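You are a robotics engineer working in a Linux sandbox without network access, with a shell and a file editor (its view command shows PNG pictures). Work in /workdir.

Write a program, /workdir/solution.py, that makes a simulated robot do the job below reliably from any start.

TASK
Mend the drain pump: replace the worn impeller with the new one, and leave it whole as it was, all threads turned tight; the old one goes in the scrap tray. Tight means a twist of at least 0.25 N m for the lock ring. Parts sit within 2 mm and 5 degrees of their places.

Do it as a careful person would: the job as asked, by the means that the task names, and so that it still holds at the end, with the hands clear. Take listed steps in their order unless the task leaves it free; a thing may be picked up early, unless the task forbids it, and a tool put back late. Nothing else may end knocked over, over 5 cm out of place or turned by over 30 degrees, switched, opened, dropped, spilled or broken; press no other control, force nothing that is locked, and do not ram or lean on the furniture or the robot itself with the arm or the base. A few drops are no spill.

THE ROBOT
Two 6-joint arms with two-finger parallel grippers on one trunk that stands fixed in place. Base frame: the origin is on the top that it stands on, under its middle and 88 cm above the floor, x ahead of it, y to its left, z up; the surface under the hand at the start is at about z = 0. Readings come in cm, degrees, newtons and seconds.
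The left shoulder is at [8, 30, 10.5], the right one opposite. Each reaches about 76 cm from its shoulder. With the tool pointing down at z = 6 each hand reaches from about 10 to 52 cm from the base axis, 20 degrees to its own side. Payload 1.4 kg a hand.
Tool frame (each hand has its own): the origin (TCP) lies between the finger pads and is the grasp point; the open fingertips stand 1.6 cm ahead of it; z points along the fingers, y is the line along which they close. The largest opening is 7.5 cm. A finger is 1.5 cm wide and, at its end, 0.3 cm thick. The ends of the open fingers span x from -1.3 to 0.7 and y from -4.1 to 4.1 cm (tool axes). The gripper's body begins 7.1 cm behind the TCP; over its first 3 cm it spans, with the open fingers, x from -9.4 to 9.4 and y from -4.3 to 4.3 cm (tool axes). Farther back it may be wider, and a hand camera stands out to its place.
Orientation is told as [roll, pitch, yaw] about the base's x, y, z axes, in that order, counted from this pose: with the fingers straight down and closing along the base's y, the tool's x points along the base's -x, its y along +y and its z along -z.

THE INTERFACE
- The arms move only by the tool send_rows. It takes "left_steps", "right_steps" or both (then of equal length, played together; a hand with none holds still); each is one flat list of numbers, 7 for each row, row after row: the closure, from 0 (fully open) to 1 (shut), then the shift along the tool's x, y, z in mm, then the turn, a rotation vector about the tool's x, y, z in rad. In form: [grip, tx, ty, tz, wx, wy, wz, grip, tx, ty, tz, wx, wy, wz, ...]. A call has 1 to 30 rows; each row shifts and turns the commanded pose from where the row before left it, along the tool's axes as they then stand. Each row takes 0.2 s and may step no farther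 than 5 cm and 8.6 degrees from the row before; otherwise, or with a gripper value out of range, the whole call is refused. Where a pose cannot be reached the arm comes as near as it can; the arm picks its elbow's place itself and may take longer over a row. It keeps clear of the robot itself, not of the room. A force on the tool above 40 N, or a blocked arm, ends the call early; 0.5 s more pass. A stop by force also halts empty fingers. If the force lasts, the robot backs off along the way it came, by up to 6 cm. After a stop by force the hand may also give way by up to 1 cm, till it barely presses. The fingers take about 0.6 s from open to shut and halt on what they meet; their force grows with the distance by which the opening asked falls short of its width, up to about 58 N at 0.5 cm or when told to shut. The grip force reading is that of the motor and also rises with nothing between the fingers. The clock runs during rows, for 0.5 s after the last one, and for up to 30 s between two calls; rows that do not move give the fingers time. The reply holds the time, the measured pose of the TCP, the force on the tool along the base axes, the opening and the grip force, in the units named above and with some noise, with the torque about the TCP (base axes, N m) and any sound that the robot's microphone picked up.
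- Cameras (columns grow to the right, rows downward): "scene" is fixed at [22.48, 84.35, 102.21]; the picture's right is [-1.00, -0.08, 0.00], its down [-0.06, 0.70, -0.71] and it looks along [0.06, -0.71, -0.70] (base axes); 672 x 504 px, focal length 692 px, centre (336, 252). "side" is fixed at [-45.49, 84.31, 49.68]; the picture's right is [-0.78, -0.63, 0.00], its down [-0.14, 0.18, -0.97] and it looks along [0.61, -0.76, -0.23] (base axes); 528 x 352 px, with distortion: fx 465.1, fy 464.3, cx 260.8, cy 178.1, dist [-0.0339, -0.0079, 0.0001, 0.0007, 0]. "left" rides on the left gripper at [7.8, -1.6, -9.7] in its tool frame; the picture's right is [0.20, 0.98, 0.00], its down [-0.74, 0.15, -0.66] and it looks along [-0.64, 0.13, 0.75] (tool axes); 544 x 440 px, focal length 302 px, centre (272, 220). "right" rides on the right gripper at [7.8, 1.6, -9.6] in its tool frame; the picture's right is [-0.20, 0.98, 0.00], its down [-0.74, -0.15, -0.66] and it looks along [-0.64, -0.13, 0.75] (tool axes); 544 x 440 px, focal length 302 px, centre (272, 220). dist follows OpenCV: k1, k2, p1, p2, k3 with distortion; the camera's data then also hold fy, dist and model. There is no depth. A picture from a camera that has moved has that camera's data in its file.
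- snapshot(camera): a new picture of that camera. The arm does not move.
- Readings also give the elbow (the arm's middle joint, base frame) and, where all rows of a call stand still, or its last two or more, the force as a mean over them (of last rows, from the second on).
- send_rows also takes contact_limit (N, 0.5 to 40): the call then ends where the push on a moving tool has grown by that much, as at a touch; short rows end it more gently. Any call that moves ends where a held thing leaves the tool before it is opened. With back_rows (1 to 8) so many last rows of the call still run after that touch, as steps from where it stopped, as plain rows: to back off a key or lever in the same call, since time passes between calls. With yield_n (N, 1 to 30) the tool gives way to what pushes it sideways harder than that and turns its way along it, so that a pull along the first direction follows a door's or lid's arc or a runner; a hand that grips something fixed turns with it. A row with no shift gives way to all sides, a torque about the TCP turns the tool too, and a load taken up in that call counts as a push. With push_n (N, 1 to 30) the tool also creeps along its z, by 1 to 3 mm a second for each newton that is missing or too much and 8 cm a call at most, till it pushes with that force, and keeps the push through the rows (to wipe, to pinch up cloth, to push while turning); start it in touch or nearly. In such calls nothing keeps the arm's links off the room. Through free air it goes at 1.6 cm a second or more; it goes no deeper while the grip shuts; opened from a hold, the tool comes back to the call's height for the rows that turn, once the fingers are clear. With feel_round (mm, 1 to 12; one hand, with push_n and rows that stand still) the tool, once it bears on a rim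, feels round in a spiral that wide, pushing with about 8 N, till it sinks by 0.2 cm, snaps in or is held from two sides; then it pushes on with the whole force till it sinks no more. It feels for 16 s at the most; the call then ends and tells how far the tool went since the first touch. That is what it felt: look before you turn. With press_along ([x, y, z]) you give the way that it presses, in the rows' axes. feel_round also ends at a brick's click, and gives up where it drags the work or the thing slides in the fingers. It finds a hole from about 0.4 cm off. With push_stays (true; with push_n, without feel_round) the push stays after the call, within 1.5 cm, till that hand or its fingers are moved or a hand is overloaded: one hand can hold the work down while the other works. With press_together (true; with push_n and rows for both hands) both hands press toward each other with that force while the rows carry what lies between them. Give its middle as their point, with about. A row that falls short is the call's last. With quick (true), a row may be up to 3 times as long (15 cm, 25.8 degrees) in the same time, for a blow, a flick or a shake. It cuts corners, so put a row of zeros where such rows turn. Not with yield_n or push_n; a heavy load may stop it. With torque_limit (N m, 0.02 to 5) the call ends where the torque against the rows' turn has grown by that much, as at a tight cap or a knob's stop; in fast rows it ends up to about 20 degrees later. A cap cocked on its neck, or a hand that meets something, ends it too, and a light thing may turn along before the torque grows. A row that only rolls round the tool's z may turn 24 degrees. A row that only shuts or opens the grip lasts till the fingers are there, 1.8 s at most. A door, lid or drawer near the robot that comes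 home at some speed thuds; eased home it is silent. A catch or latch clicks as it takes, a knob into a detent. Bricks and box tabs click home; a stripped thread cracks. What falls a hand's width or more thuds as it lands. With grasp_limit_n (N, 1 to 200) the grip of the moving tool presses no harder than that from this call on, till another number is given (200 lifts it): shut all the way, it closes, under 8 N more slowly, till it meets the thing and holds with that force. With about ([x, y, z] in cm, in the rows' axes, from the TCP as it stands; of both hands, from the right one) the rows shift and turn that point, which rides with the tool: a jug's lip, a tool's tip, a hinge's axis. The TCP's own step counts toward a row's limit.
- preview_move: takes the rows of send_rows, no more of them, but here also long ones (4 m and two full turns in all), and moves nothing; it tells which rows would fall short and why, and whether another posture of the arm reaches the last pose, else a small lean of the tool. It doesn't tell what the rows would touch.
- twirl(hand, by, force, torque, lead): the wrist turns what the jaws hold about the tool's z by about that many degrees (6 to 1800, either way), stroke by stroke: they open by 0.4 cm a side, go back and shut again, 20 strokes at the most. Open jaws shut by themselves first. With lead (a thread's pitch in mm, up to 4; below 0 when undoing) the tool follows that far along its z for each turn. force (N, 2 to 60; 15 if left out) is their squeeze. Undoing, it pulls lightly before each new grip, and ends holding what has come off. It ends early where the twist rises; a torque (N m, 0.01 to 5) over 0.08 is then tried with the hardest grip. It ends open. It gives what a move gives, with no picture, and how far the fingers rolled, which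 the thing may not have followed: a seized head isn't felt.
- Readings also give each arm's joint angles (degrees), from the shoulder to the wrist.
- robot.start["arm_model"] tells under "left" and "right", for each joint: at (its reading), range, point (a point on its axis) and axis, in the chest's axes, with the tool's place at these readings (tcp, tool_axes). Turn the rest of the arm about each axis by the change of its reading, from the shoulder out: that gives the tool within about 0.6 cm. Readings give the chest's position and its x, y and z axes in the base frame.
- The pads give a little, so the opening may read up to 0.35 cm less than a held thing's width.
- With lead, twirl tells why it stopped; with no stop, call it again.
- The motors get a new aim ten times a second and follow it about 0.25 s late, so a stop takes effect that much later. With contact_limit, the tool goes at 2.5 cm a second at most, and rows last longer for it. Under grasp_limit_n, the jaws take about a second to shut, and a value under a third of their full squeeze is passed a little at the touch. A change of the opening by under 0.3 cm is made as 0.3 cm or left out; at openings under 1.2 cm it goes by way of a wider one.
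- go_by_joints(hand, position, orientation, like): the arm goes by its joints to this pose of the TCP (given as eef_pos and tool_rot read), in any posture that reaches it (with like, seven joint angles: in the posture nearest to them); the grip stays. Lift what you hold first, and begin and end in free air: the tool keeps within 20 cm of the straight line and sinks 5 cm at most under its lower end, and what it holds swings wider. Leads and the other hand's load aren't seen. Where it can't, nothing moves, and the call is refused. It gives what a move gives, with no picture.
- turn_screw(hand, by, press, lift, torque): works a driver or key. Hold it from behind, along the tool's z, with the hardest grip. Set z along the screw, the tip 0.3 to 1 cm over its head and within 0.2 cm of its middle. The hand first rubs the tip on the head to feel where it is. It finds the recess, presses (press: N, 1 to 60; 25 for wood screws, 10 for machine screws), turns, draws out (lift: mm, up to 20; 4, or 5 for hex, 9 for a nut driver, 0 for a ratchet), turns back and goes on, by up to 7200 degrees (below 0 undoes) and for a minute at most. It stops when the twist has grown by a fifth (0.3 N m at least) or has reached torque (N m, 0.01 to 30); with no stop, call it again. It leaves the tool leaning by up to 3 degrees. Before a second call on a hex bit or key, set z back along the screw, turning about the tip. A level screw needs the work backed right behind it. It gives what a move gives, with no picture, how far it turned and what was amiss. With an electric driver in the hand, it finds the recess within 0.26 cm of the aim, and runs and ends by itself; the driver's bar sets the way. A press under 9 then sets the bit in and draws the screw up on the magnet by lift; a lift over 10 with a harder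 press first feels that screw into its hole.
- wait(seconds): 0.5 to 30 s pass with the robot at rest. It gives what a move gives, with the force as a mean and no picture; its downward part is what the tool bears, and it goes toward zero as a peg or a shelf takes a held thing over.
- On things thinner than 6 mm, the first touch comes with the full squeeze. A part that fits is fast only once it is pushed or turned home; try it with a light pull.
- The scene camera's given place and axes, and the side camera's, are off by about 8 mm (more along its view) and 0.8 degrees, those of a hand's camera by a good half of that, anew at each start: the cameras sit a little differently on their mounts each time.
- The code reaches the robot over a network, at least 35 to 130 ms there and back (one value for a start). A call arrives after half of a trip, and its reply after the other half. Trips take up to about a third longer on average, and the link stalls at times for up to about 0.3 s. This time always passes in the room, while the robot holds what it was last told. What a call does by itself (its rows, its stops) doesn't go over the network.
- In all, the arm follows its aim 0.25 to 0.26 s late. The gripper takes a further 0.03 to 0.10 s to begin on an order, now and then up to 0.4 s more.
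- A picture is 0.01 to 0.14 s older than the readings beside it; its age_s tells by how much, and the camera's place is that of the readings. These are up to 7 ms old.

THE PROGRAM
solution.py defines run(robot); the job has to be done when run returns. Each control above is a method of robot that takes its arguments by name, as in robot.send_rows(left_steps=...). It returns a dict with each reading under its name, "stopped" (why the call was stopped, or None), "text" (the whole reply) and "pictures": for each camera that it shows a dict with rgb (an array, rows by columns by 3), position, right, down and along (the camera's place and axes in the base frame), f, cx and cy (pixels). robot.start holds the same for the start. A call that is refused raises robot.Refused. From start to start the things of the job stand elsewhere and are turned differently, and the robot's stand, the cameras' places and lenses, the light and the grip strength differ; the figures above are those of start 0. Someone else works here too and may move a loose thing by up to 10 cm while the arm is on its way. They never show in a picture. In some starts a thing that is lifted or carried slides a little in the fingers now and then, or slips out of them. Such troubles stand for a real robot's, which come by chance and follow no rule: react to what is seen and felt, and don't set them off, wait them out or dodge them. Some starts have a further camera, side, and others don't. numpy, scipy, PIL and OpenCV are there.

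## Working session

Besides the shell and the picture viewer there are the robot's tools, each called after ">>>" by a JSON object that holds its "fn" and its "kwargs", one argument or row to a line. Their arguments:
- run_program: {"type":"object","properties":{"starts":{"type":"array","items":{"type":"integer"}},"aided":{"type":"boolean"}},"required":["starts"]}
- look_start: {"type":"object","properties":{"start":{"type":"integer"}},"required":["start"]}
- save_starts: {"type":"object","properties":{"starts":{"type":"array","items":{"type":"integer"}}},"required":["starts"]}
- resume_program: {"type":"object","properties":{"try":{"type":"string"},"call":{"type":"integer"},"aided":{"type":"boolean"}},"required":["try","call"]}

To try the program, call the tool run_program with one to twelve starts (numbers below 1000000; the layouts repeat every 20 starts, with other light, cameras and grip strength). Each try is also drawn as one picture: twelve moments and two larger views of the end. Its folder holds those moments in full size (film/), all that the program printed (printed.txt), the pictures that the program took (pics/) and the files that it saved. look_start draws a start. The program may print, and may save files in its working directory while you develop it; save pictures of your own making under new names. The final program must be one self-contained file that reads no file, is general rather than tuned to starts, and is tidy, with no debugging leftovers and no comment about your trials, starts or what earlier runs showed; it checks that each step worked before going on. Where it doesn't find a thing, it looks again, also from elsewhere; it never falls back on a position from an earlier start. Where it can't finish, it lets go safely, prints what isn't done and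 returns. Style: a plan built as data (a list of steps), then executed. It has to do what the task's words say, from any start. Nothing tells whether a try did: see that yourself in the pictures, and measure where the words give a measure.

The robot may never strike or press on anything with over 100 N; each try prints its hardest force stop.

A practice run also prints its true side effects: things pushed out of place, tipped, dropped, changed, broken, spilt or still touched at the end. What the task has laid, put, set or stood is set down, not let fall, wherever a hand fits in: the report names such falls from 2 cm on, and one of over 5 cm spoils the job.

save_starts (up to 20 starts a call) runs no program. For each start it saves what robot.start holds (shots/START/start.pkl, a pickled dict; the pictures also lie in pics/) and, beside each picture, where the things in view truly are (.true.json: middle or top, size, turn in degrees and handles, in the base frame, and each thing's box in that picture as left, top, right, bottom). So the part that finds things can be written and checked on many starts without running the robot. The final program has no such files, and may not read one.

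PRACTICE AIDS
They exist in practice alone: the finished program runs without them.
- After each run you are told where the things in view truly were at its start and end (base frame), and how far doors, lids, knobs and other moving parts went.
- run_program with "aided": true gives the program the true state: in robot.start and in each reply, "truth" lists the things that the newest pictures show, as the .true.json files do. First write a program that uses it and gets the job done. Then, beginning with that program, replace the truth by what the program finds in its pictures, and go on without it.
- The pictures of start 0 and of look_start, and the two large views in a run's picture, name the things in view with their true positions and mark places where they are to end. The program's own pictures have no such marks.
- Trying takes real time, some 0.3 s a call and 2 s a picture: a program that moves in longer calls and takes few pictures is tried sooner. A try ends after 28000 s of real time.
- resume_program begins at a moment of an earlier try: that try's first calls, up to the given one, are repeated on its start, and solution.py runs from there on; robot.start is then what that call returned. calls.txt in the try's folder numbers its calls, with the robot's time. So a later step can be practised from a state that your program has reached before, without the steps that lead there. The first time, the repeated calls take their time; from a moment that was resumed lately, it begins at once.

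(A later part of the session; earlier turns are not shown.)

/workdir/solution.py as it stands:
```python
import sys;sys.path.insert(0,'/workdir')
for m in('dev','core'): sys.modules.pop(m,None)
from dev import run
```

```bash
cd /workdir && sed -n 800,1190p core.py
```

```text
        arm = self.right
        top = placed(RING.pieces, shift(z=RING.seat)) + placed(TUBE_ABOVE_RING, shift(z=COVER.seat))
        spots = [shift(x, y) for x, y in grid(np.arange(17, 48, 5), np.arange(-30, 16, 5))]
        for heading in (48, 25, 65):
            view = self.survey(arm, heading, 22)
            fit = view.search(top, arm.eye, spots, [2, 2, 1, 3, 3, 0.01], pivot=12, before=arm.blinkers())[0]
            x, y, _ = carry(inv(arm.eye) @ fit.pose, [0, 0, 12])
            turns = [standing((x, y, 0), yaw) for yaw in range(0, 360, 10)]
            fit = view.search(self.pump_pieces(), arm.eye, turns, [1.5, 1.5, 1.5, 4, 4, 6], span=1.5, pivot=8,
                              before=arm.blinkers(), tries=5)[0]
            if arm.calibrated and fit.share > 0.55 and fit.support > 120:
                seen = inv(arm.eye) @ fit.pose
                x, y, _ = carry(seen, [0, 0, 12])
                self.pump = standing((x, y, 0), bearing(seen))
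                arm.correct(self.pump @ inv(fit.pose) @ arm.mount)
                return
        raise Trouble("the pump was not found")

    def aim_left_hand(self):
        """Lets the left hand, too, measure itself against the pump."""
        arm = self.left
        for aside in (0, -12, 12):
            view = self.survey(arm, aside - arm.heading(self.pump[:3, 3]), 25, norm(self.pump[:2, 3] - arm.base) - 11)
            if arm.calibrated:
                self.sight_pump(arm, view)
                return
        raise Trouble("the left camera does not show the fingers")

    def find_tray(self):
        for heading in (15, 35, 55):
            view = self.survey(self.right, heading, 15)
            if self.sight_tray(self.right, view, self.board_grid()):
                return view
        raise Trouble("the scrap tray was not found")

    def scrap_share(self):
        """The share of the tray that has the worn impeller's colour."""
        view, arm = self.find_tray(), self.right
        colours = view.colours(placed(TRAY, arm.eye @ self.tray), arm.blinkers())
        return (likeness(colours, "brown") > 0.5).sum() / max(len(colours), 1)

    def arms_for(self, part):
        """The arms in the order in which they are to try for a part. After two setbacks the other one goes first."""
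        return (self.left, self.right) if (part is NEW) != (self.setbacks in (2, 3)) else (self.right, self.left)

    def find(self, part):
        """Looks for a part unless its place is known: from one lookout after another, and then on the pump."""
        if part in self.stack or part in self.places or part in (self.right.held, self.left.held):
            return
        for arm in self.arms_for(part):
            for heading, tilt in ((35, 15), (60, 15), (15, 15), (30, 0), (65, 0)):
                place = self.sight_loose(arm, part, self.survey(arm, heading, tilt), self.board_grid())
                if place is not None:
                    self.places[part] = place
                    return
        arm = self.right
        self.travel(arm, self.over_pump(arm, part.entry + 2.0) @ self.hold(arm, part))
        seen = self.sight_seated(arm, part, self.sight_pump(arm), least=0.6)
        if seen is None:
            raise Trouble(f"the {part.name} was not found")
        self.stack[part] = seen[2, 3]

    # ---- handling

    def close_on(self, arm, part, hold, locate):
        """Brings the open fingers round a part, looking again at each stage, and takes it."""
        for above in (1.9, 0.6, 0.0, 0.0, 0.0, None):
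            place = locate()
            miss = (inv(place @ hold) @ arm.tool)[:3, 3]
            if np.all(abs(miss) < [0.17, 0.12, 0.17]) or above is None:
                break
            arm.go(lifted(place @ hold, above), pace=1.0)
        if np.any(abs(miss) > [0.45, 0.4, 0.32]):
            raise Trouble(f"the hand does not get to the {part.name}")
        self.places.pop(part, None)
        arm.relax()
        arm.grip(0.0, squeeze=200 if part is WORN else 30)  # the worn impeller has to be pulled off its shaft
        if abs(arm.gap - part.width) > 0.4:
            arm.grip(part.opening)
            raise Trouble(f"the fingers missed the {part.name}")
        self.stack.pop(part, None)
        arm.held, arm.grasp = part, centred(inv(arm.tool) @ place)

    def let_go(self, arm, rise):
        part, arm.held = arm.held, None
        arm.relax()
        arm.grip(part.opening)
        arm.go(arm.aloft(arm.tool, arm.tool[2, 3] + rise), pace=1.5)

    def lift_off(self, arm, part):
        """Takes the topmost part from the pump and holds it above it."""
        place, hold = self.over_pump(arm, self.stack[part]), self.hold(arm, part)
        arm.opening = part.opening
        self.travel(arm, lifted(place @ hold, part.entry + 2.0 - place[2, 3]))

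        def locate():
            self.sight_pump(arm)
            return place

        self.close_on(arm, part, hold, locate)
        arm.bring(self.over_pump(arm, part.entry + 1.5), pace=0.6, touching=True)
        if arm.load[2, 3] < place[2, 3] + 0.5:
            self.let_go(arm, 2.0)
            self.stack[part] = place[2, 3]
            raise Trouble(f"the {part.name} does not come off")
        self.sight_load(arm, arm.look())

    def pick_up(self, part):
        """Takes a part from where it stands with a hand that has room there, and returns that arm."""
        arm, place, hold = self.best_grasp(part)

        def locate():
            seen = self.sight_loose(arm, part, arm.look(), [self.places.pop(part)], least=0.38)
            if seen is None:
                raise Trouble(f"the {part.name} is not where it was")
            self.places[part] = seen
            return seen @ turn(z=bearing(inv(seen) @ place))

        arm.opening = max(part.opening, 4.0)
        self.travel(arm, lifted(place @ hold, 5.0))
        self.close_on(arm, part, hold, locate)
        arm.bring(lifted(arm.load, 1.0), pace=0.5, rest=0)
        return arm

    def take(self, part):
        """Gets a part into a hand, from wherever it is, and returns that arm."""
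        self.find(part)
        if part in self.stack:
            self.lift_off(self.right, part)
        for arm in (self.right, self.left):
            if arm.held is part:
                return arm
        return self.pick_up(part)

    def carry_over(self, arm, place):
        """Carries the held part to above a place, looks what is there now and tells whether the tray is."""
        self.travel(arm, lifted(place, 4.5) @ inv(arm.grasp))
        view, spots = arm.look(), [standing((*place[:2, 3] + step, BOARD_TOP)) for step in grid(*[(-5, 0, 5)] * 2)]
        self.sight_load(arm, view)
        for part in self.places:
            seen = self.sight_loose(arm, part, view, spots, least=0.7)
            self.places[part] = self.places[part] if seen is None else seen
        return self.sight_tray(arm, view, spots)

    def set_down(self, arm, place):
        """Feels the held part down onto a place below it and sees that it stands."""
        part = arm.held
        arm.bring(lifted(place, 3.0), lifted(place, 0.4), pace=0.8)
        for _ in range(5):
            height = arm.load[2, 3]
            arm.bring(lifted(place, height - place[2, 3] - 0.5), pace=0.25, touching=True)
            if height - arm.load[2, 3] < 0.15:
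                break
        if abs(arm.load[2, 3] - place[2, 3]) > 0.9:
            raise Trouble(f"the {part.name} does not come down to its place")
        place = pose(place[:3, :3], arm.load[:3, 3])
        self.let_go(arm, 3.5)
        seen = self.sight_loose(arm, part, arm.look(), [place], least=0.38)
        if seen is None:
            raise Trouble(f"the {part.name} does not stand where it was put")
        self.places[part] = seen

    def park(self, arm):
        """Sets the held part down on a free place."""
        part = arm.held
        place = self.parking_spot(arm, part)
        self.carry_over(arm, place)
        if min(self.part_room(arm, part, place[:3, 3]), self.hand_room(arm, part, place, self.hold(arm, part))) <= 0:
            raise Trouble(f"something stands where the {part.name} was to go")
        self.set_down(arm, place)

    def press_home(self, arm):
        """Pushes the held impeller down its shaft, harder and harder, till it snaps on."""
        arm.grip(0.0, squeeze=200)
        angles = arm.angles
        for force in (7, 12, 16, 20, 24, 28, 32):
            arm.bear_down(angles, force)
            snapped = "snap" in arm.text
            if snapped:
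                break
        arm.bear_down(angles, 2)
        return snapped

    def jiggle(self, arm, place):
        """Circles the held part lightly round a place, so that it slips off any rim that it has caught on."""
        circle = [place @ shift(0.25 * math.cos(angle), 0.25 * math.sin(angle)) for angle in np.arange(0, 12.6, 0.6)]
        arm.bring(*circle, place, pace=0.25, rest=3, touching=True)

    def lower_onto_pump(self, arm):
        """Centres the held part over the pump by sight, lowers it to its seat and lets go."""
        part, axis = arm.held, self.over_pump(arm, 0.0) @ shift(NUDGES[self.setbacks])
        seat = part.seat + THREAD * (part is RING)
        self.travel(arm, lifted(axis, part.entry + 2.0) @ inv(arm.grasp))
        self.sight_load(arm, self.sight_pump(arm))
        for above in (1.3, 0.8, 0.5, 0.4, 0.35, 0.3, 0.25):
            arm.bring(lifted(axis, min(part.entry + above, arm.load[2, 3] - 0.05)), rest=3)
            view = self.sight_pump(arm)
            if arm.load[2, 3] < part.entry - 0.1:
                break
            self.sight_load(arm, view)
            if above < 0.8 and norm((arm.load - axis)[:2, 3]) < 0.08:
                break
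        arm.bring(lifted(axis, arm.load[2, 3] - 0.3), lifted(axis, seat - 0.15), pace=0.25, rest=3, touching=True)
        snapped = "snap" in arm.text
        if part is RING:
            self.jiggle(arm, lifted(axis, seat - 0.4))
        self.sight_pump(arm)
        if part is NEW:
            home = snapped or arm.load[2, 3] < seat + 1.0 and self.press_home(arm)
        else:
            home = arm.load[2, 3] < seat + (0.18 + 0.08 * self.setbacks if part is RING else 0.5)
        if not home:
            arm.bring(lifted(axis, part.entry + 1.5), pace=0.6)
            raise Trouble(f"the {part.name} does not go home")
        self.let_go(arm, part.entry + 2.0 - seat)
        self.stack[part] = seat
        seen = self.sight_seated(arm, part, self.sight_pump(arm))
        if seen is None or abs(seen[2, 3] - seat) > 0.3 or slant(seen) > 4:
            raise Trouble(f"the {part.name} does not sit right")

    # ---- the lock ring

    def ring_pose(self, heading):
        return self.pump @ shift(z=self.stack[RING]) @ turn(z=heading) @ holding(RING, 0.0)

    def swing(self, end, **options):
        """Turns the right hand round the pump's axis."""
        start = bearing(inv(self.pump) @ self.right.tool @ DOWN)
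        headings = np.linspace(start, end, math.ceil(abs(end - start) / 5) + 1)[1:]
        return self.right.go(*map(self.ring_pose, headings), spin=6.0, **options)

    def round_ring(self):
        """Brings the open fingers down round the ring."""
        arm = self.right
        arm.opening = FULL_GAP
        self.travel(arm, self.over_pump(arm, RING.entry + 2.0) @ self.hold(arm, RING))
        for above, tilt in ((2.5, 8.0), (0.0, 0.0)):
            self.sight_pump(arm)
            arm.go(self.over_pump(arm, self.stack[RING] + above) @ holding(RING, tilt), pace=1.2)
        self.sight_pump(arm)

    def ring_height(self):
        seen = self.sight_seated(self.right, RING, self.sight_pump(self.right))
        if seen is None:
            raise Trouble("the lock ring is not on the pump")
        return seen[2, 3]

    def grip_ring(self, heading, squeeze=45):
        arm = self.right
        arm.go(self.ring_pose(heading))
        arm.relax()
        arm.grip(0.0, squeeze)
        if abs(arm.gap - RING.width) > 0.4:
            arm.grip(FULL_GAP)
            raise Trouble("the fingers missed the lock ring")

    def open_round_ring(self):
        self.right.relax()
        self.right.grip(FULL_GAP)

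    def wind_tight(self):
        """Turns the seated ring on in small steps and tells whether the twist has got well above what is asked."""
        arm, start, twist = self.right, 115.0, 0.0
        self.swing(start)
        self.sight_pump(arm)
        self.grip_ring(start, squeeze=200)
        for heading in np.arange(start - 4, start - 55, -2.5):
            arm.go(self.ring_pose(heading), rest=4, touching=True)
            twist, slipping = max(twist, arm.torque[2]), arm.gap < RING.width - 0.3
            if twist > TWIST_AIM or slipping:
                break
        self.open_round_ring()
        return twist > TWIST_LEAST

    # ---- the steps

    def undo_ring(self):
        start, end = STROKE
        self.round_ring()
        for _ in range(12):
            self.swing(start)
            height = self.ring_height()
            self.tight_height = self.tight_height or height
            if height - self.tight_height > THREAD - 0.17 and self.stack[RING] == RING.seat + THREAD:
                return
            self.grip_ring(start)
            self.swing(end, touching=True)
            self.open_round_ring()
            self.stack[RING] = min(self.stack[RING] + STROKE_RISE, RING.seat + THREAD)
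        raise Trouble("the lock ring does not come loose")

    def tighten_ring(self):
        end, start = STROKE
        self.round_ring()
        for _ in range(12):
            self.swing(start)
            self.ring_height()
            self.grip_ring(start)
            seated = self.swing(end, touching=True, torque_limit=0.25)
            self.open_round_ring()
            self.stack[RING] = max(self.stack[RING] - STROKE_RISE, RING.seat)
            if seated and self.wind_tight():
                if abs(self.ring_height() - self.tight_height) > 0.15:
                    raise Trouble("the lock ring binds before it is down")
                return
        raise Trouble("the lock ring does not get tight")

    def set_aside(self, part):
        self.find(part)
        if part not in self.places:
            self.park(self.take(part))

    def scrap(self, part):
        def floor():
            position = carry(self.tray, [0, 0, TRAY_FLOOR])
            return standing(position, arm.heading(position))

        if self.scrap_share() > 0.015 and part not in self.stack and self.right.held is not part:
            return
        arm = self.take(part)
        if not self.carry_over(arm, floor()):
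            raise Trouble("the scrap tray is not where it was")
        self.set_down(arm, floor())

    def put_on(self, part):
        arm = self.take(part)
        if not arm.reaches(self.over_pump(arm, part.entry + 2.0) @ inv(arm.grasp), margin=0.0):
            self.park(arm)
            arm = self.take(part)
        self.lower_onto_pump(arm)

    def clear_hands(self):
        for arm in (self.right, self.left):
            if not arm.resting:
                self.withdraw(arm)

    def attempt(self, step, *arguments):
        """Does a step, taking it up again a few times if it runs into trouble."""
        for setbacks in range(TRIES):
            self.setbacks = setbacks
            try:
                return step(self, *arguments)
            except Trouble as trouble:
                print(f"  {trouble}")
        raise Trouble("too many setbacks")

    def give_up(self, troubles):
        """Sets down what is held and takes the hands away, as far as that can be done."""
        for arm in (self.right, self.left) * TRIES:
            with suppress(*troubles):
                if arm.held:
                    self.park(arm)
                elif arm.opening == 0.0:
                    arm.relax()
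                    arm.grip(FULL_GAP)
        if self.pump is not None:
            with suppress(*troubles):
                self.clear_hands()


PLAN = [
    ("find the pump", Job.find_pump),
    ("find the scrap tray", Job.find_tray),
    ("measure the left hand against the pump", Job.aim_left_hand),
    ("find the new impeller", Job.find, NEW),
    ("undo the lock ring", Job.undo_ring),
    ("set the lock ring aside", Job.set_aside, RING),
    ("set the inlet cover aside", Job.set_aside, COVER),
    ("set the coin trap aside", Job.set_aside, TRAP),
    ("put the worn impeller in the scrap tray", Job.scrap, WORN),
    ("fit the new impeller", Job.put_on, NEW),
    ("fit the coin trap", Job.put_on, TRAP),
    ("fit the inlet cover", Job.put_on, COVER),
    ("put the lock ring on", Job.put_on, RING),
    ("turn the lock ring tight", Job.tighten_ring),
    ("see that the worn impeller lies in the scrap tray", Job.scrap, WORN),
    ("clear the hands", Job.clear_hands),
]


def run(robot):
    job, troubles = Job(robot), (Trouble, robot.Refused)
    for number, (name, step, *arguments) in enumerate(PLAN):
        print(name)
        try:
            job.attempt(step, *arguments)
        except troubles:
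            job.give_up(troubles)
            print("Not done: " + "; ".join(entry[0] for entry in PLAN[number:]))
            return
    print("The pump is mended.")
```

```bash
cd /workdir && cp solution.py stub_solution.py && cp core.py core_v8.py && cp core.py solution.py && echo '{}' > devcfg.json && awk 'length > 120' solution.py | wc -l && python -m pyflakes solution.py 2>&1 | head; python -c "import solution; print('ok')"; grep -n -i -E 'truth|open\(|pickle|debug|trial|start [0-9]' solution.py
```

```text
0
python3.13: No module named pyflakes
ok
```

>>> {"fn": "run_program", "kwargs": {
  "starts": [40077,41078,42079,43080,44081,45082,46083,47084,48085,49086]
}}

```text
start 40077: the program ran to its end; ended at 595 s after 387 calls; force stops 0; side effects: none; picture: runs/048_start40077/film.png
truly, at the start (base frame, cm): inlet cover middle [32.0, -5.0, 13.0], turned -90.0 degrees; new impeller middle [30.8, 16.3, 2.7], turned -110.0 degrees; lock ring middle [32.0, -5.0, 11.0], turned -90.0 degrees; scrap top [39.0, -25.0, 1.3], turned -90.0 degrees; scrap tray middle [39.0, -25.0, 2.0], turned -90.0 degrees; wringer crank middle [34.5, 47.0, 14.5], turned to 0.0 degrees (shut 0.0, open 360.0); scrubbing brush middle [55.0, -35.0, 2.0], turned -165.0 degrees; wringer top roller middle [33.0, 47.0, 19.9], turned to -0.0 degrees (shut 0.0, open 360.0); crank washer crank middle [25.0, -41.0, 21.9], turned to -0.0 degrees (shut 0.0, open 360.0); drain pump middle [32.0, -5.0, 5.9], turned -90.0 degrees; pump board middle [33.0, -5.0, 1.0], turned -90.0 degrees; pump leaflet middle [58.3, -7.8, 14.3], turned -92.0 degrees; soap bar middle [58.0, -49.0, 1.7], turned -110.0 degrees; crank washer middle [25.0, -62.2, 12.0], turned 90.0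 degrees
truly, at the end (base frame, cm): coin trap middle [32.0, -4.9, 11.6], turned -91.0 degrees; inlet cover middle [32.0, -4.9, 13.0], turned -95.0 degrees; new impeller middle [32.0, -4.9, 10.3], turned -162.0 degrees; lock ring middle [32.0, -4.9, 11.0], turned -51.0 degrees; worn impeller middle [38.9, -25.4, 3.1], turned -125.0 degrees; scrap top [39.0, -25.0, 1.3], turned -90.0 degrees; crank washer crank middle [25.0, -41.0, 21.9], turned to -0.0 degrees (shut 0.0, open 360.0); wringer top roller middle [33.0, 47.0, 19.9], turned to -0.0 degrees (shut 0.0, open 360.0); wringer crank middle [34.5, 47.0, 14.5], turned to 0.0 degrees (shut 0.0, open 360.0); scrap tray middle [39.0, -25.0, 2.0], turned -90.0 degrees; drain pump middle [32.0, -4.9, 5.9], turned -91.0 degrees; pump board middle [33.0, -5.0, 1.0], turned -90.0 degrees; scrubbing brush middle [55.0, -35.0, 2.0], turned -165.0 degrees; pump leaflet middle [58.3, -7.8, 14.3], turned -92.0 degrees; crank washer middle [25.0, -62.2, 12.0], turned 90.0 degrees; soap bar middle [58.0, -49.0, 1.7], turned -110.0 degrees
truly, parts that move: wringer crank turns from 0 (shut) to 360 (open) degrees: 0 at the start, 0 to 0 on the way, 0 at the end; wringer top roller turns from 0 (shut) to 360 (open) degrees: -0 at the start, -0 to -0 on the way, -0 at the end; crank washer crank turns from 0 (shut) to 360 (open) degrees: -0 at the start, -0 to -0 on the way, -0 at the end
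find the pump
find the scrap tray
measure the left hand against the pump
find the new impeller
undo the lock ring
set the lock ring aside
set the inlet cover aside
set the coin trap aside
put the worn impeller in the scrap tray
fit the new impeller
fit the coin trap
fit the inlet cover
put the lock ring on
turn the lock ring tight
see that the worn impeller lies in the scrap tray
clear the hands
The pump is mended.

start 41078: the program ran to its end; ended at 560 s after 356 calls; force stops 0; side effects: none; picture: runs/048_start41078/film.png
truly, at the start (base frame, cm): coin trap middle [32.0, -5.0, 11.6], turned -90.0 degrees; inlet cover middle [32.0, -5.0, 13.0], turned -90.0 degrees; new impeller middle [31.4, 12.2, 2.7], turned 151.0 degrees; lock ring middle [32.0, -5.0, 11.0], turned -90.0 degrees; scrap top [39.0, -25.0, 1.3], turned -90.0 degrees; scrap tray middle [39.0, -25.0, 2.0], turned -90.0 degrees; wringer crank middle [34.5, 47.0, 14.5], turned to 0.0 degrees (shut 0.0, open 360.0); scrubbing brush middle [55.0, -35.0, 2.0], turned -165.0 degrees; wringer top roller middle [33.0, 47.0, 19.9], turned to -0.0 degrees (shut 0.0, open 360.0); crank washer crank middle [25.0, -41.0, 21.9], turned to -0.0 degrees (shut 0.0, open 360.0); drain pump middle [32.0, -5.0, 5.9], turned -90.0 degrees; pump board middle [33.0, -5.0, 1.0], turned -90.0 degrees; soap bar middle [58.0, -49.0, 1.7], turned -110.0 degrees; pump leaflet middle [57.0, -5.0, 14.3], turned -90.0 degrees; crank washer middle [25.0, -62.2, 12.0], turned 90.0 degrees
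truly, at the end (base frame, cm): coin trap middle [31.9, -4.9, 11.6], turned -92.0 degrees; inlet cover middle [31.9, -4.9, 13.0], turned -87.0 degrees; new impeller middle [32.0, -4.9, 10.3], turned 134.0 degrees; lock ring middle [32.0, -4.9, 11.0], turned -28.0 degrees; worn impeller middle [38.9, -25.3, 3.1], turned -126.0 degrees; scrap top [39.0, -25.0, 1.3], turned -90.0 degrees; crank washer crank middle [25.0, -41.0, 21.9], turned to -0.0 degrees (shut 0.0, open 360.0); wringer top roller middle [33.0, 47.0, 19.9], turned to -0.0 degrees (shut 0.0, open 360.0); wringer crank middle [34.5, 47.0, 14.5], turned to 0.0 degrees (shut 0.0, open 360.0); scrap tray middle [39.0, -25.0, 2.0], turned -90.0 degrees; drain pump middle [32.0, -4.9, 5.9], turned -91.0 degrees; pump board middle [33.0, -5.0, 1.0], turned -90.0 degrees; scrubbing brush middle [55.0, -35.0, 2.0], turned -165.0 degrees; pump leaflet middle [57.0, -5.0, 14.3], turned -90.0 degrees; crank washer middle [25.0, -62.2, 12.0], turned 90.0 degrees; soap bar middle [58.0, -49.0, 1.7], turned -110.0 degrees
truly, parts that move: wringer crank turns from 0 (shut) to 360 (open) degrees: 0 at the start, 0 to 0 on the way, 0 at the end; wringer top roller turns from 0 (shut) to 360 (open) degrees: -0 at the start, -0 to -0 on the way, -0 at the end; crank washer crank turns from 0 (shut) to 360 (open) degrees: -0 at the start, -0 to -0 on the way, -0 at the end
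find the pump
find the scrap tray
measure the left hand against the pump
find the new impeller
undo the lock ring
set the lock ring aside
set the inlet cover aside
set the coin trap aside
put the worn impeller in the scrap tray
fit the new impeller
fit the coin trap
fit the inlet cover
put the lock ring on
turn the lock ring tight
see that the worn impeller lies in the scrap tray
clear the hands
The pump is mended.

start 42079: the program ran to its end; ended at 639 s after 410 calls; force stops 0; side effects: none; picture: runs/048_start42079/film.png
truly, at the start (base frame, cm): coin trap middle [32.0, -5.0, 11.6], turned -90.0 degrees; inlet cover middle [32.0, -5.0, 13.0], turned -90.0 degrees; new impeller middle [33.3, 16.6, 2.7], turned 36.0 degrees; lock ring middle [32.0, -5.0, 11.0], turned -90.0 degrees; scrap top [39.0, -25.0, 1.3], turned -90.0 degrees; scrap tray middle [39.0, -25.0, 2.0], turned -90.0 degrees; wringer crank middle [34.5, 47.0, 14.5], turned to 0.0 degrees (shut 0.0, open 360.0); scrubbing brush middle [55.0, -35.0, 2.0], turned -165.0 degrees; wringer top roller middle [33.0, 47.0, 19.9], turned to -0.0 degrees (shut 0.0, open 360.0); crank washer crank middle [25.0, -41.0, 21.9], turned to -0.0 degrees (shut 0.0, open 360.0); drain pump middle [32.0, -5.0, 5.9], turned -90.0 degrees; pump board middle [33.0, -5.0, 1.0], turned -90.0 degrees; soap bar middle [58.0, -49.0, 1.7], turned -110.0 degrees; pump leaflet middle [58.8, -5.8, 14.3], turned -95.0 degrees; crank washer middle [25.0, -62.2, 12.0], turned 90.0 degrees
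truly, at the end (base frame, cm): coin trap middle [32.0, -5.0, 11.6], turned -62.0 degrees; inlet cover middle [32.0, -5.0, 13.0], turned -91.0 degrees; new impeller middle [32.0, -4.9, 10.3], turned 6.0 degrees; lock ring middle [32.0, -4.9, 11.0], turned -64.0 degrees; worn impeller middle [39.0, -24.9, 3.1], turned -125.0 degrees; scrap top [39.0, -25.0, 1.3], turned -90.0 degrees; crank washer crank middle [25.0, -41.0, 21.9], turned to -0.0 degrees (shut 0.0, open 360.0); wringer top roller middle [33.0, 47.0, 19.9], turned to -0.0 degrees (shut 0.0, open 360.0); wringer crank middle [34.5, 47.0, 14.5], turned to 0.0 degrees (shut 0.0, open 360.0); scrap tray middle [39.0, -25.0, 2.0], turned -90.0 degrees; drain pump middle [32.0, -4.9, 5.9], turned -91.0 degrees; pump board middle [33.0, -5.0, 1.0], turned -90.0 degrees; scrubbing brush middle [55.0, -35.0, 2.0], turned -165.0 degrees; crank washer middle [25.0, -62.2, 12.0], turned 90.0 degrees; pump leaflet middle [58.8, -5.8, 14.3], turned -95.0 degrees; soap bar middle [58.0, -49.0, 1.7], turned -110.0 degrees
truly, parts that move: wringer crank turns from 0 (shut) to 360 (open) degrees: 0 at the start, 0 to 0 on the way, 0 at the end; wringer top roller turns from 0 (shut) to 360 (open) degrees: -0 at the start, -0 to -0 on the way, -0 at the end; crank washer crank turns from 0 (shut) to 360 (open) degrees: -0 at the start, -0 to -0 on the way, -0 at the end
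find the pump
find the scrap tray
measure the left hand against the pump
find the new impeller
undo the lock ring
set the lock ring aside
set the inlet cover aside
set the coin trap aside
put the worn impeller in the scrap tray
fit the new impeller
fit the coin trap
fit the inlet cover
put the lock ring on
turn the lock ring tight
see that the worn impeller lies in the scrap tray
clear the hands
The pump is mended.

start 43080: the program ran to its end; ended at 564 s after 365 calls; force stops 0; side effects: none; picture: runs/048_start43080/film.png
truly, at the start (base frame, cm): coin trap middle [32.0, -10.0, 11.6], turned -90.0 degrees; inlet cover middle [32.0, -10.0, 13.0], turned -90.0 degrees; new impeller middle [31.5, 12.6, 2.7], turned -76.0 degrees; lock ring middle [32.0, -10.0, 11.0], turned -90.0 degrees; scrap top [39.0, -30.0, 1.3], turned -90.0 degrees; scrap tray middle [39.0, -30.0, 2.0], turned -90.0 degrees; wringer crank middle [34.5, 42.0, 14.5], turned to 0.0 degrees (shut 0.0, open 360.0); wringer top roller middle [33.0, 42.0, 19.9], turned to -0.0 degrees (shut 0.0, open 360.0); scrubbing brush middle [55.0, -40.0, 2.0], turned -165.0 degrees; drain pump middle [32.0, -10.0, 5.9], turned -90.0 degrees; pump board middle [33.0, -10.0, 1.0], turned -90.0 degrees; crank washer crank middle [25.0, -46.0, 21.9], turned to -0.0 degrees (shut 0.0, open 360.0); pump leaflet middle [60.0, -10.9, 14.3], turned -91.0 degrees; soap bar middle [58.0, -54.0, 1.7], turned -110.0 degrees; crank washer middle [25.0, -67.2, 12.0], turned 90.0 degrees; crank washer paddle middle [25.0, -68.0, 5.2], turned to -0.0 degrees (shut 0.0, open 360.0)
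truly, at the end (base frame, cm): coin trap middle [32.0, -10.0, 11.6], turned -92.0 degrees; inlet cover middle [31.9, -10.0, 13.0], turned -97.0 degrees; new impeller middle [31.9, -10.0, 10.3], turned -131.0 degrees; lock ring middle [31.9, -10.0, 11.0], turned -56.0 degrees; worn impeller middle [38.9, -30.1, 3.1], turned -126.0 degrees; scrap top [39.0, -30.0, 1.3], turned -90.0 degrees; crank washer crank middle [25.0, -46.0, 21.9], turned to -0.0 degrees (shut 0.0, open 360.0); wringer top roller middle [33.0, 42.0, 19.9], turned to -0.0 degrees (shut 0.0, open 360.0); wringer crank middle [34.5, 42.0, 14.5], turned to 0.0 degrees (shut 0.0, open 360.0); scrap tray middle [39.0, -30.0, 2.0], turned -90.0 degrees; drain pump middle [31.9, -10.0, 5.9], turned -90.0 degrees; pump board middle [33.0, -10.0, 1.0], turned -90.0 degrees; scrubbing brush middle [55.0, -40.0, 2.0], turned -165.0 degrees; crank washer middle [25.0, -67.2, 12.0], turned 90.0 degrees; pump leaflet middle [60.0, -10.9, 14.3], turned -91.0 degrees; crank washer paddle middle [25.0, -68.0, 5.2], turned to -0.0 degrees (shut 0.0, open 360.0)
truly, parts that move: wringer crank turns from 0 (shut) to 360 (open) degrees: 0 at the start, 0 to 0 on the way, 0 at the end; wringer top roller turns from 0 (shut) to 360 (open) degrees: -0 at the start, -0 to -0 on the way, -0 at the end; crank washer crank turns from 0 (shut) to 360 (open) degrees: -0 at the start, -0 to -0 on the way, -0 at the end; crank washer paddle turns from 0 (shut) to 360 (open) degrees: -0 at the start, -0 to -0 on the way, -0 at the end
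find the pump
find the scrap tray
measure the left hand against the pump
find the new impeller
undo the lock ring
set the lock ring aside
set the inlet cover aside
set the coin trap aside
put the worn impeller in the scrap tray
fit the new impeller
fit the coin trap
fit the inlet cover
  the inlet cover does not go home
put the lock ring on
turn the lock ring tight
see that the worn impeller lies in the scrap tray
clear the hands
The pump is mended.

start 44081: the program ran to its end; ended at 580 s after 360 calls; force stops 0; side effects: none; picture: runs/048_start44081/film.png
truly, at the start (base frame, cm): coin trap middle [32.0, -10.0, 11.6], turned -90.0 degrees; inlet cover middle [32.0, -10.0, 13.0], turned -90.0 degrees; new impeller middle [34.3, 9.6, 2.7], turned -76.0 degrees; lock ring middle [32.0, -10.0, 11.0], turned -90.0 degrees; scrap top [39.0, -30.0, 1.3], turned -90.0 degrees; scrap tray middle [39.0, -30.0, 2.0], turned -90.0 degrees; wringer crank middle [34.5, 42.0, 14.5], turned to 0.0 degrees (shut 0.0, open 360.0); wringer top roller middle [33.0, 42.0, 19.9], turned to -0.0 degrees (shut 0.0, open 360.0); scrubbing brush middle [55.0, -40.0, 2.0], turned -165.0 degrees; drain pump middle [32.0, -10.0, 5.9], turned -90.0 degrees; pump board middle [33.0, -10.0, 1.0], turned -90.0 degrees; crank washer crank middle [25.0, -46.0, 21.9], turned to -0.0 degrees (shut 0.0, open 360.0); pump leaflet middle [57.0, -10.0, 14.3], turned -90.0 degrees; soap bar middle [58.0, -54.0, 1.7], turned -110.0 degrees; crank washer middle [25.0, -67.2, 12.0], turned 90.0 degrees; crank washer paddle middle [25.0, -68.0, 5.2], turned to -0.0 degrees (shut 0.0, open 360.0)
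truly, at the end (base frame, cm): coin trap middle [31.9, -10.0, 11.6], turned -118.0 degrees; inlet cover middle [31.9, -10.0, 13.0], turned -92.0 degrees; new impeller middle [32.0, -10.0, 10.3], turned -129.0 degrees; lock ring middle [32.0, -10.0, 11.0], turned -51.0 degrees; worn impeller middle [39.0, -30.0, 3.1], turned -126.0 degrees; scrap top [39.0, -30.0, 1.3], turned -90.0 degrees; crank washer crank middle [25.0, -46.0, 21.9], turned to -0.0 degrees (shut 0.0, open 360.0); wringer top roller middle [33.0, 42.0, 19.9], turned to -0.0 degrees (shut 0.0, open 360.0); wringer crank middle [34.5, 42.0, 14.5], turned to 0.0 degrees (shut 0.0, open 360.0); scrap tray middle [39.0, -30.0, 2.0], turned -90.0 degrees; drain pump middle [32.0, -10.0, 5.9], turned -91.0 degrees; pump board middle [33.0, -10.0, 1.0], turned -90.0 degrees; scrubbing brush middle [55.0, -40.0, 2.0], turned -165.0 degrees; pump leaflet middle [57.0, -10.0, 14.3], turned -90.0 degrees; crank washer middle [25.0, -67.2, 12.0], turned 90.0 degrees; crank washer paddle middle [25.0, -68.0, 5.2], turned to -0.0 degrees (shut 0.0, open 360.0)
truly, parts that move: wringer crank turns from 0 (shut) to 360 (open) degrees: 0 at the start, 0 to 0 on the way, 0 at the end; wringer top roller turns from 0 (shut) to 360 (open) degrees: -0 at the start, -0 to -0 on the way, -0 at the end; crank washer crank turns from 0 (shut) to 360 (open) degrees: -0 at the start, -0 to -0 on the way, -0 at the end; crank washer paddle turns from 0 (shut) to 360 (open) degrees: -0 at the start, -0 to -0 on the way, -0 at the end
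find the pump
find the scrap tray
measure the left hand against the pump
find the new impeller
undo the lock ring
set the lock ring aside
set the inlet cover aside
set the coin trap aside
put the worn impeller in the scrap tray
fit the new impeller
fit the coin trap
  the coin trap is not where it was
fit the inlet cover
put the lock ring on
turn the lock ring tight
see that the worn impeller lies in the scrap tray
clear the hands
The pump is mended.

start 45082: the program ran to its end; ended at 621 s after 379 calls; force stops 0; side effects: none; picture: runs/048_start45082/film.png
truly, at the start (base frame, cm): inlet cover middle [32.0, -5.0, 13.0], turned -90.0 degrees; new impeller middle [33.3, 7.9, 2.7], turned -94.0 degrees; lock ring middle [32.0, -5.0, 11.0], turned -90.0 degrees; scrap top [39.0, -25.0, 1.3], turned -90.0 degrees; scrap tray middle [39.0, -25.0, 2.0], turned -90.0 degrees; wringer crank middle [34.5, 47.0, 14.5], turned to 0.0 degrees (shut 0.0, open 360.0); scrubbing brush middle [55.0, -35.0, 2.0], turned -165.0 degrees; wringer top roller middle [33.0, 47.0, 19.9], turned to -0.0 degrees (shut 0.0, open 360.0); crank washer crank middle [25.0, -41.0, 21.9], turned to -0.0 degrees (shut 0.0, open 360.0); drain pump middle [32.0, -5.0, 5.9], turned -90.0 degrees; pump board middle [33.0, -5.0, 1.0], turned -90.0 degrees; soap bar middle [58.0, -49.0, 1.7], turned -110.0 degrees; pump leaflet middle [57.0, -5.0, 14.3], turned -90.0 degrees; crank washer middle [25.0, -62.2, 12.0], turned 90.0 degrees; crank washer paddle middle [25.0, -63.0, 5.2], turned to -0.0 degrees (shut 0.0, open 360.0)
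truly, at the end (base frame, cm): inlet cover middle [32.0, -4.9, 13.0], turned -93.0 degrees; new impeller middle [32.0, -4.9, 10.3], turned -118.0 degrees; lock ring middle [32.0, -4.9, 11.0], turned -59.0 degrees; worn impeller middle [39.0, -25.3, 3.1], turned -126.0 degrees; scrap top [39.0, -25.0, 1.3], turned -90.0 degrees; crank washer crank middle [25.0, -41.0, 21.9], turned to -0.0 degrees (shut 0.0, open 360.0); wringer top roller middle [33.0, 47.0, 19.9], turned to -0.0 degrees (shut 0.0, open 360.0); wringer crank middle [34.5, 47.0, 14.5], turned to 0.0 degrees (shut 0.0, open 360.0); scrap tray middle [39.0, -25.0, 2.0], turned -90.0 degrees; drain pump middle [32.0, -4.9, 5.9], turned -91.0 degrees; pump board middle [33.0, -5.0, 1.0], turned -90.0 degrees; scrubbing brush middle [55.0, -35.0, 2.0], turned -165.0 degrees; pump leaflet middle [57.0, -5.0, 14.3], turned -90.0 degrees; crank washer middle [25.0, -62.2, 12.0], turned 90.0 degrees; crank washer paddle middle [25.0, -63.0, 5.2], turned to -0.0 degrees (shut 0.0, open 360.0); soap bar middle [58.0, -49.0, 1.7], turned -110.0 degrees
truly, parts that move: wringer crank turns from 0 (shut) to 360 (open) degrees: 0 at the start, 0 to 0 on the way, 0 at the end; wringer top roller turns from 0 (shut) to 360 (open) degrees: -0 at the start, -0 to -0 on the way, -0 at the end; crank washer crank turns from 0 (shut) to 360 (open) degrees: -0 at the start, -0 to -0 on the way, -0 at the end; crank washer paddle turns from 0 (shut) to 360 (open) degrees: -0 at the start, -0 to -0 on the way, -0 at the end
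find the pump
find the scrap tray
measure the left hand against the pump
find the new impeller
undo the lock ring
set the lock ring aside
set the inlet cover aside
set the coin trap aside
put the worn impeller in the scrap tray
fit the new impeller
  the new impeller is not where it was
fit the coin trap
fit the inlet cover
put the lock ring on
turn the lock ring tight
see that the worn impeller lies in the scrap tray
clear the hands
The pump is mended.

start 46083: the program ran to its end; ended at 602 s after 363 calls; force stops 0; side effects: none; picture: runs/048_start46083/film.png
truly, at the start (base frame, cm): coin trap middle [32.0, -5.0, 11.6], turned -90.0 degrees; inlet cover middle [32.0, -5.0, 13.0], turned -90.0 degrees; new impeller middle [30.3, 11.4, 2.7], turned -39.0 degrees; lock ring middle [32.0, -5.0, 11.0], turned -90.0 degrees; scrap top [39.0, -25.0, 1.3], turned -90.0 degrees; scrap tray middle [39.0, -25.0, 2.0], turned -90.0 degrees; wringer crank middle [34.5, 47.0, 14.5], turned to 0.0 degrees (shut 0.0, open 360.0); scrubbing brush middle [55.0, -35.0, 2.0], turned -165.0 degrees; wringer top roller middle [33.0, 47.0, 19.9], turned to -0.0 degrees (shut 0.0, open 360.0); crank washer crank middle [25.0, -41.0, 21.9], turned to -0.0 degrees (shut 0.0, open 360.0); drain pump middle [32.0, -5.0, 5.9], turned -90.0 degrees; pump board middle [33.0, -5.0, 1.0], turned -90.0 degrees; soap bar middle [58.0, -49.0, 1.7], turned -110.0 degrees; pump leaflet middle [57.0, -5.0, 14.3], turned -90.0 degrees; crank washer middle [25.0, -62.2, 12.0], turned 90.0 degrees; crank washer paddle middle [25.0, -63.0, 5.2], turned to -0.0 degrees (shut 0.0, open 360.0)
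truly, at the end (base frame, cm): coin trap middle [32.0, -4.9, 11.6], turned -92.0 degrees; inlet cover middle [32.0, -4.9, 13.0], turned -94.0 degrees; new impeller middle [32.0, -4.9, 10.3], turned -55.0 degrees; lock ring middle [32.0, -4.9, 11.0], turned -60.0 degrees; worn impeller middle [38.9, -25.3, 3.1], turned -126.0 degrees; scrap top [39.0, -25.0, 1.3], turned -90.0 degrees; crank washer crank middle [25.0, -41.0, 21.9], turned to -0.0 degrees (shut 0.0, open 360.0); wringer top roller middle [33.0, 47.0, 19.9], turned to -0.0 degrees (shut 0.0, open 360.0); wringer crank middle [34.5, 47.0, 14.5], turned to 0.0 degrees (shut 0.0, open 360.0); scrap tray middle [39.0, -25.0, 2.0], turned -90.0 degrees; drain pump middle [32.0, -4.9, 5.9], turned -91.0 degrees; pump board middle [33.0, -5.0, 1.0], turned -90.0 degrees; scrubbing brush middle [55.0, -35.0, 2.0], turned -165.0 degrees; pump leaflet middle [57.0, -5.0, 14.3], turned -90.0 degrees; crank washer middle [25.0, -62.2, 12.0], turned 90.0 degrees; crank washer paddle middle [25.0, -63.0, 5.2], turned to -0.0 degrees (shut 0.0, open 360.0)
truly, parts that move: wringer crank turns from 0 (shut) to 360 (open) degrees: 0 at the start, 0 to 0 on the way, 0 at the end; wringer top roller turns from 0 (shut) to 360 (open) degrees: -0 at the start, -0 to -0 on the way, -0 at the end; crank washer crank turns from 0 (shut) to 360 (open) degrees: -0 at the start, -0 to -0 on the way, -0 at the end; crank washer paddle turns from 0 (shut) to 360 (open) degrees: -0 at the start, -0 to -0 on the way, -0 at the end
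find the pump
find the scrap tray
measure the left hand against the pump
find the new impeller
undo the lock ring
set the lock ring aside
set the inlet cover aside
set the coin trap aside
put the worn impeller in the scrap tray
fit the new impeller
fit the coin trap
fit the inlet cover
put the lock ring on
turn the lock ring tight
see that the worn impeller lies in the scrap tray
clear the hands
The pump is mended.

start 47084: the program ran to its end; ended at 616 s after 404 calls; force stops 0; side effects: none; picture: runs/048_start47084/film.png
truly, at the start (base frame, cm): coin trap middle [32.0, -5.0, 11.6], turned -90.0 degrees; inlet cover middle [32.0, -5.0, 13.0], turned -90.0 degrees; new impeller middle [28.7, 8.4, 2.7], turned -109.0 degrees; lock ring middle [32.0, -5.0, 11.0], turned -90.0 degrees; scrap top [39.0, -25.0, 1.3], turned -90.0 degrees; scrap tray middle [39.0, -25.0, 2.0], turned -90.0 degrees; wringer crank middle [34.5, 47.0, 14.5], turned to 0.0 degrees (shut 0.0, open 360.0); scrubbing brush middle [55.0, -35.0, 2.0], turned -165.0 degrees; wringer top roller middle [33.0, 47.0, 19.9], turned to -0.0 degrees (shut 0.0, open 360.0); crank washer crank middle [25.0, -41.0, 21.9], turned to -0.0 degrees (shut 0.0, open 360.0); drain pump middle [32.0, -5.0, 5.9], turned -90.0 degrees; pump board middle [33.0, -5.0, 1.0], turned -90.0 degrees; soap bar middle [58.0, -49.0, 1.7], turned -110.0 degrees; pump leaflet middle [60.2, -6.9, 14.3], turned -90.0 degrees; crank washer middle [25.0, -62.2, 12.0], turned 90.0 degrees; crank washer paddle middle [25.0, -63.0, 5.2], turned to -0.0 degrees (shut 0.0, open 360.0)
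truly, at the end (base frame, cm): coin trap middle [32.0, -4.9, 11.6], turned -92.0 degrees; inlet cover middle [32.0, -4.9, 13.0], turned -131.0 degrees; new impeller middle [32.0, -5.0, 10.3], turned -119.0 degrees; lock ring middle [32.0, -5.0, 11.0], turned -50.0 degrees; worn impeller middle [39.1, -25.2, 3.1], turned -125.0 degrees; scrap top [39.0, -25.0, 1.3], turned -90.0 degrees; crank washer crank middle [25.0, -41.0, 21.9], turned to -0.0 degrees (shut 0.0, open 360.0); wringer top roller middle [33.0, 47.0, 19.9], turned to -0.0 degrees (shut 0.0, open 360.0); wringer crank middle [34.5, 47.0, 14.5], turned to 0.0 degrees (shut 0.0, open 360.0); scrap tray middle [39.0, -25.0, 2.0], turned -90.0 degrees; drain pump middle [32.0, -5.0, 5.9], turned -91.0 degrees; pump board middle [33.0, -5.0, 1.0], turned -90.0 degrees; scrubbing brush middle [55.0, -35.0, 2.0], turned -165.0 degrees; pump leaflet middle [60.2, -6.9, 14.3], turned -90.0 degrees; crank washer middle [25.0, -62.2, 12.0], turned 90.0 degrees; crank washer paddle middle [25.0, -63.0, 5.2], turned to -0.0 degrees (shut 0.0, open 360.0)
truly, parts that move: wringer crank turns from 0 (shut) to 360 (open) degrees: 0 at the start, 0 to 0 on the way, 0 at the end; wringer top roller turns from 0 (shut) to 360 (open) degrees: -0 at the start, -0 to -0 on the way, -0 at the end; crank washer crank turns from 0 (shut) to 360 (open) degrees: -0 at the start, -0 to -0 on the way, -0 at the end; crank washer paddle turns from 0 (shut) to 360 (open) degrees: -0 at the start, -0 to -0 on the way, -0 at the end
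find the pump
find the scrap tray
measure the left hand against the pump
find the new impeller
undo the lock ring
set the lock ring aside
set the inlet cover aside
set the coin trap aside
put the worn impeller in the scrap tray
fit the new impeller
fit the coin trap
  the coin trap does not go home
fit the inlet cover
put the lock ring on
turn the lock ring tight
see that the worn impeller lies in the scrap tray
clear the hands
The pump is mended.

start 48085: the program ran to its end; ended at 548 s after 356 calls; force stops 0; side effects: none; picture: runs/048_start48085/film.png
truly, at the start (base frame, cm): inlet cover middle [32.0, -5.0, 13.0], turned -90.0 degrees; new impeller middle [30.3, 15.9, 2.7], turned -171.0 degrees; lock ring middle [32.0, -5.0, 11.0], turned -90.0 degrees; scrap top [39.0, -25.0, 1.3], turned -90.0 degrees; scrap tray middle [39.0, -25.0, 2.0], turned -90.0 degrees; wringer crank middle [34.5, 47.0, 14.5], turned to 0.0 degrees (shut 0.0, open 360.0); scrubbing brush middle [55.0, -35.0, 2.0], turned -165.0 degrees; wringer top roller middle [33.0, 47.0, 19.9], turned to -0.0 degrees (shut 0.0, open 360.0); crank washer crank middle [25.0, -41.0, 21.9], turned to -0.0 degrees (shut 0.0, open 360.0); drain pump middle [32.0, -5.0, 5.9], turned -90.0 degrees; pump board middle [33.0, -5.0, 1.0], turned -90.0 degrees; pump leaflet middle [58.5, -7.4, 14.3], turned -88.0 degrees; soap bar middle [58.0, -49.0, 1.7], turned -110.0 degrees; crank washer middle [25.0, -62.2, 12.0], turned 90.0 degrees
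truly, at the end (base frame, cm): coin trap middle [31.9, -4.9, 11.6], turned -92.0 degrees; inlet cover middle [31.9, -5.0, 13.0], turned -65.0 degrees; new impeller middle [32.0, -5.0, 10.3], turned 137.0 degrees; lock ring middle [32.0, -5.0, 11.0], turned -48.0 degrees; worn impeller middle [38.9, -25.1, 3.1], turned -121.0 degrees; scrap top [39.0, -25.0, 1.3], turned -90.0 degrees; crank washer crank middle [25.0, -41.0, 21.9], turned to -0.0 degrees (shut 0.0, open 360.0); wringer top roller middle [33.0, 47.0, 19.9], turned to -0.0 degrees (shut 0.0, open 360.0); wringer crank middle [34.5, 47.0, 14.5], turned to 0.0 degrees (shut 0.0, open 360.0); scrap tray middle [39.0, -25.0, 2.0], turned -90.0 degrees; drain pump middle [32.0, -5.0, 5.9], turned -90.0 degrees; pump board middle [33.0, -5.0, 1.0], turned -90.0 degrees; scrubbing brush middle [55.0, -35.0, 2.0], turned -165.0 degrees; pump leaflet middle [58.5, -7.4, 14.3], turned -88.0 degrees; crank washer middle [25.0, -62.2, 12.0], turned 90.0 degrees; soap bar middle [58.0, -49.0, 1.7], turned -110.0 degrees
truly, parts that move: wringer crank turns from 0 (shut) to 360 (open) degrees: 0 at the start, 0 to 0 on the way, 0 at the end; wringer top roller turns from 0 (shut) to 360 (open) degrees: -0 at the start, -0 to -0 on the way, -0 at the end; crank washer crank turns from 0 (shut) to 360 (open) degrees: -0 at the start, -0 to -0 on the way, -0 at the end
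find the pump
find the scrap tray
measure the left hand against the pump
find the new impeller
undo the lock ring
set the lock ring aside
set the inlet cover aside
set the coin trap aside
put the worn impeller in the scrap tray
fit the new impeller
fit the coin trap
fit the inlet cover
put the lock ring on
turn the lock ring tight
see that the worn impeller lies in the scrap tray
clear the hands
The pump is mended.

start 49086: the program ran to its end; ended at 544 s after 353 calls; force stops 0; side effects: none; picture: runs/048_start49086/film.png
truly, at the start (base frame, cm): coin trap middle [32.0, -10.0, 11.6], turned -90.0 degrees; inlet cover middle [32.0, -10.0, 13.0], turned -90.0 degrees; new impeller middle [30.4, 4.6, 2.7], turned 30.0 degrees; lock ring middle [32.0, -10.0, 11.0], turned -90.0 degrees; scrap top [39.0, -30.0, 1.3], turned -90.0 degrees; scrap tray middle [39.0, -30.0, 2.0], turned -90.0 degrees; wringer crank middle [34.5, 42.0, 14.5], turned to 0.0 degrees (shut 0.0, open 360.0); wringer top roller middle [33.0, 42.0, 19.9], turned to -0.0 degrees (shut 0.0, open 360.0); scrubbing brush middle [55.0, -40.0, 2.0], turned -165.0 degrees; drain pump middle [32.0, -10.0, 5.9], turned -90.0 degrees; pump leaflet middle [57.7, -13.0, 14.3], turned -90.0 degrees; pump board middle [33.0, -10.0, 1.0], turned -90.0 degrees; crank washer crank middle [25.0, -46.0, 21.9], turned to -0.0 degrees (shut 0.0, open 360.0); soap bar middle [58.0, -54.0, 1.7], turned -110.0 degrees; drawer unit top drawer middle [46.2, -52.0, -14.3], slid to 0.0 (shut 0.0, open 42.0); crank washer middle [25.0, -67.2, 12.0], turned 90.0 degrees
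truly, at the end (base frame, cm): coin trap middle [32.0, -9.9, 11.6], turned -91.0 degrees; inlet cover middle [32.0, -9.9, 13.0], turned -94.0 degrees; new impeller middle [32.0, -10.0, 10.3], turned 18.0 degrees; lock ring middle [32.0, -10.0, 11.0], turned -53.0 degrees; worn impeller middle [39.1, -30.3, 3.1], turned -127.0 degrees; scrap top [39.0, -30.0, 1.3], turned -90.0 degrees; crank washer crank middle [25.0, -46.0, 21.9], turned to -0.0 degrees (shut 0.0, open 360.0); wringer top roller middle [33.0, 42.0, 19.9], turned to -0.0 degrees (shut 0.0, open 360.0); wringer crank middle [34.5, 42.0, 14.5], turned to 0.0 degrees (shut 0.0, open 360.0); scrap tray middle [39.0, -30.0, 2.0], turned -90.0 degrees; drain pump middle [32.0, -10.0, 5.9], turned -91.0 degrees; pump board middle [33.0, -10.0, 1.0], turned -90.0 degrees; scrubbing brush middle [55.0, -40.0, 2.0], turned -165.0 degrees; pump leaflet middle [57.7, -13.0, 14.3], turned -90.0 degrees; crank washer middle [25.0, -67.2, 12.0], turned 90.0 degrees; soap bar middle [58.0, -54.0, 1.7], turned -110.0 degrees
truly, parts that move: wringer crank turns from 0 (shut) to 360 (open) degrees: 0 at the start, 0 to 0 on the way, 0 at the end; wringer top roller turns from 0 (shut) to 360 (open) degrees: -0 at the start, -0 to -0 on the way, -0 at the end; crank washer crank turns from 0 (shut) to 360 (open) degrees: -0 at the start, -0 to -0 on the way, -0 at the end; drawer unit top drawer slides from 0 (shut) to 420 (open) mm: 0 at the start, 0 to 0 on the way, 0 at the end
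find the pump
find the scrap tray
measure the left hand against the pump
find the new impeller
undo the lock ring
set the lock ring aside
set the inlet cover aside
set the coin trap aside
put the worn impeller in the scrap tray
fit the new impeller
fit the coin trap
fit the inlet cover
put the lock ring on
turn the lock ring tight
see that the worn impeller lies in the scrap tray
clear the hands
The pump is mended.
```

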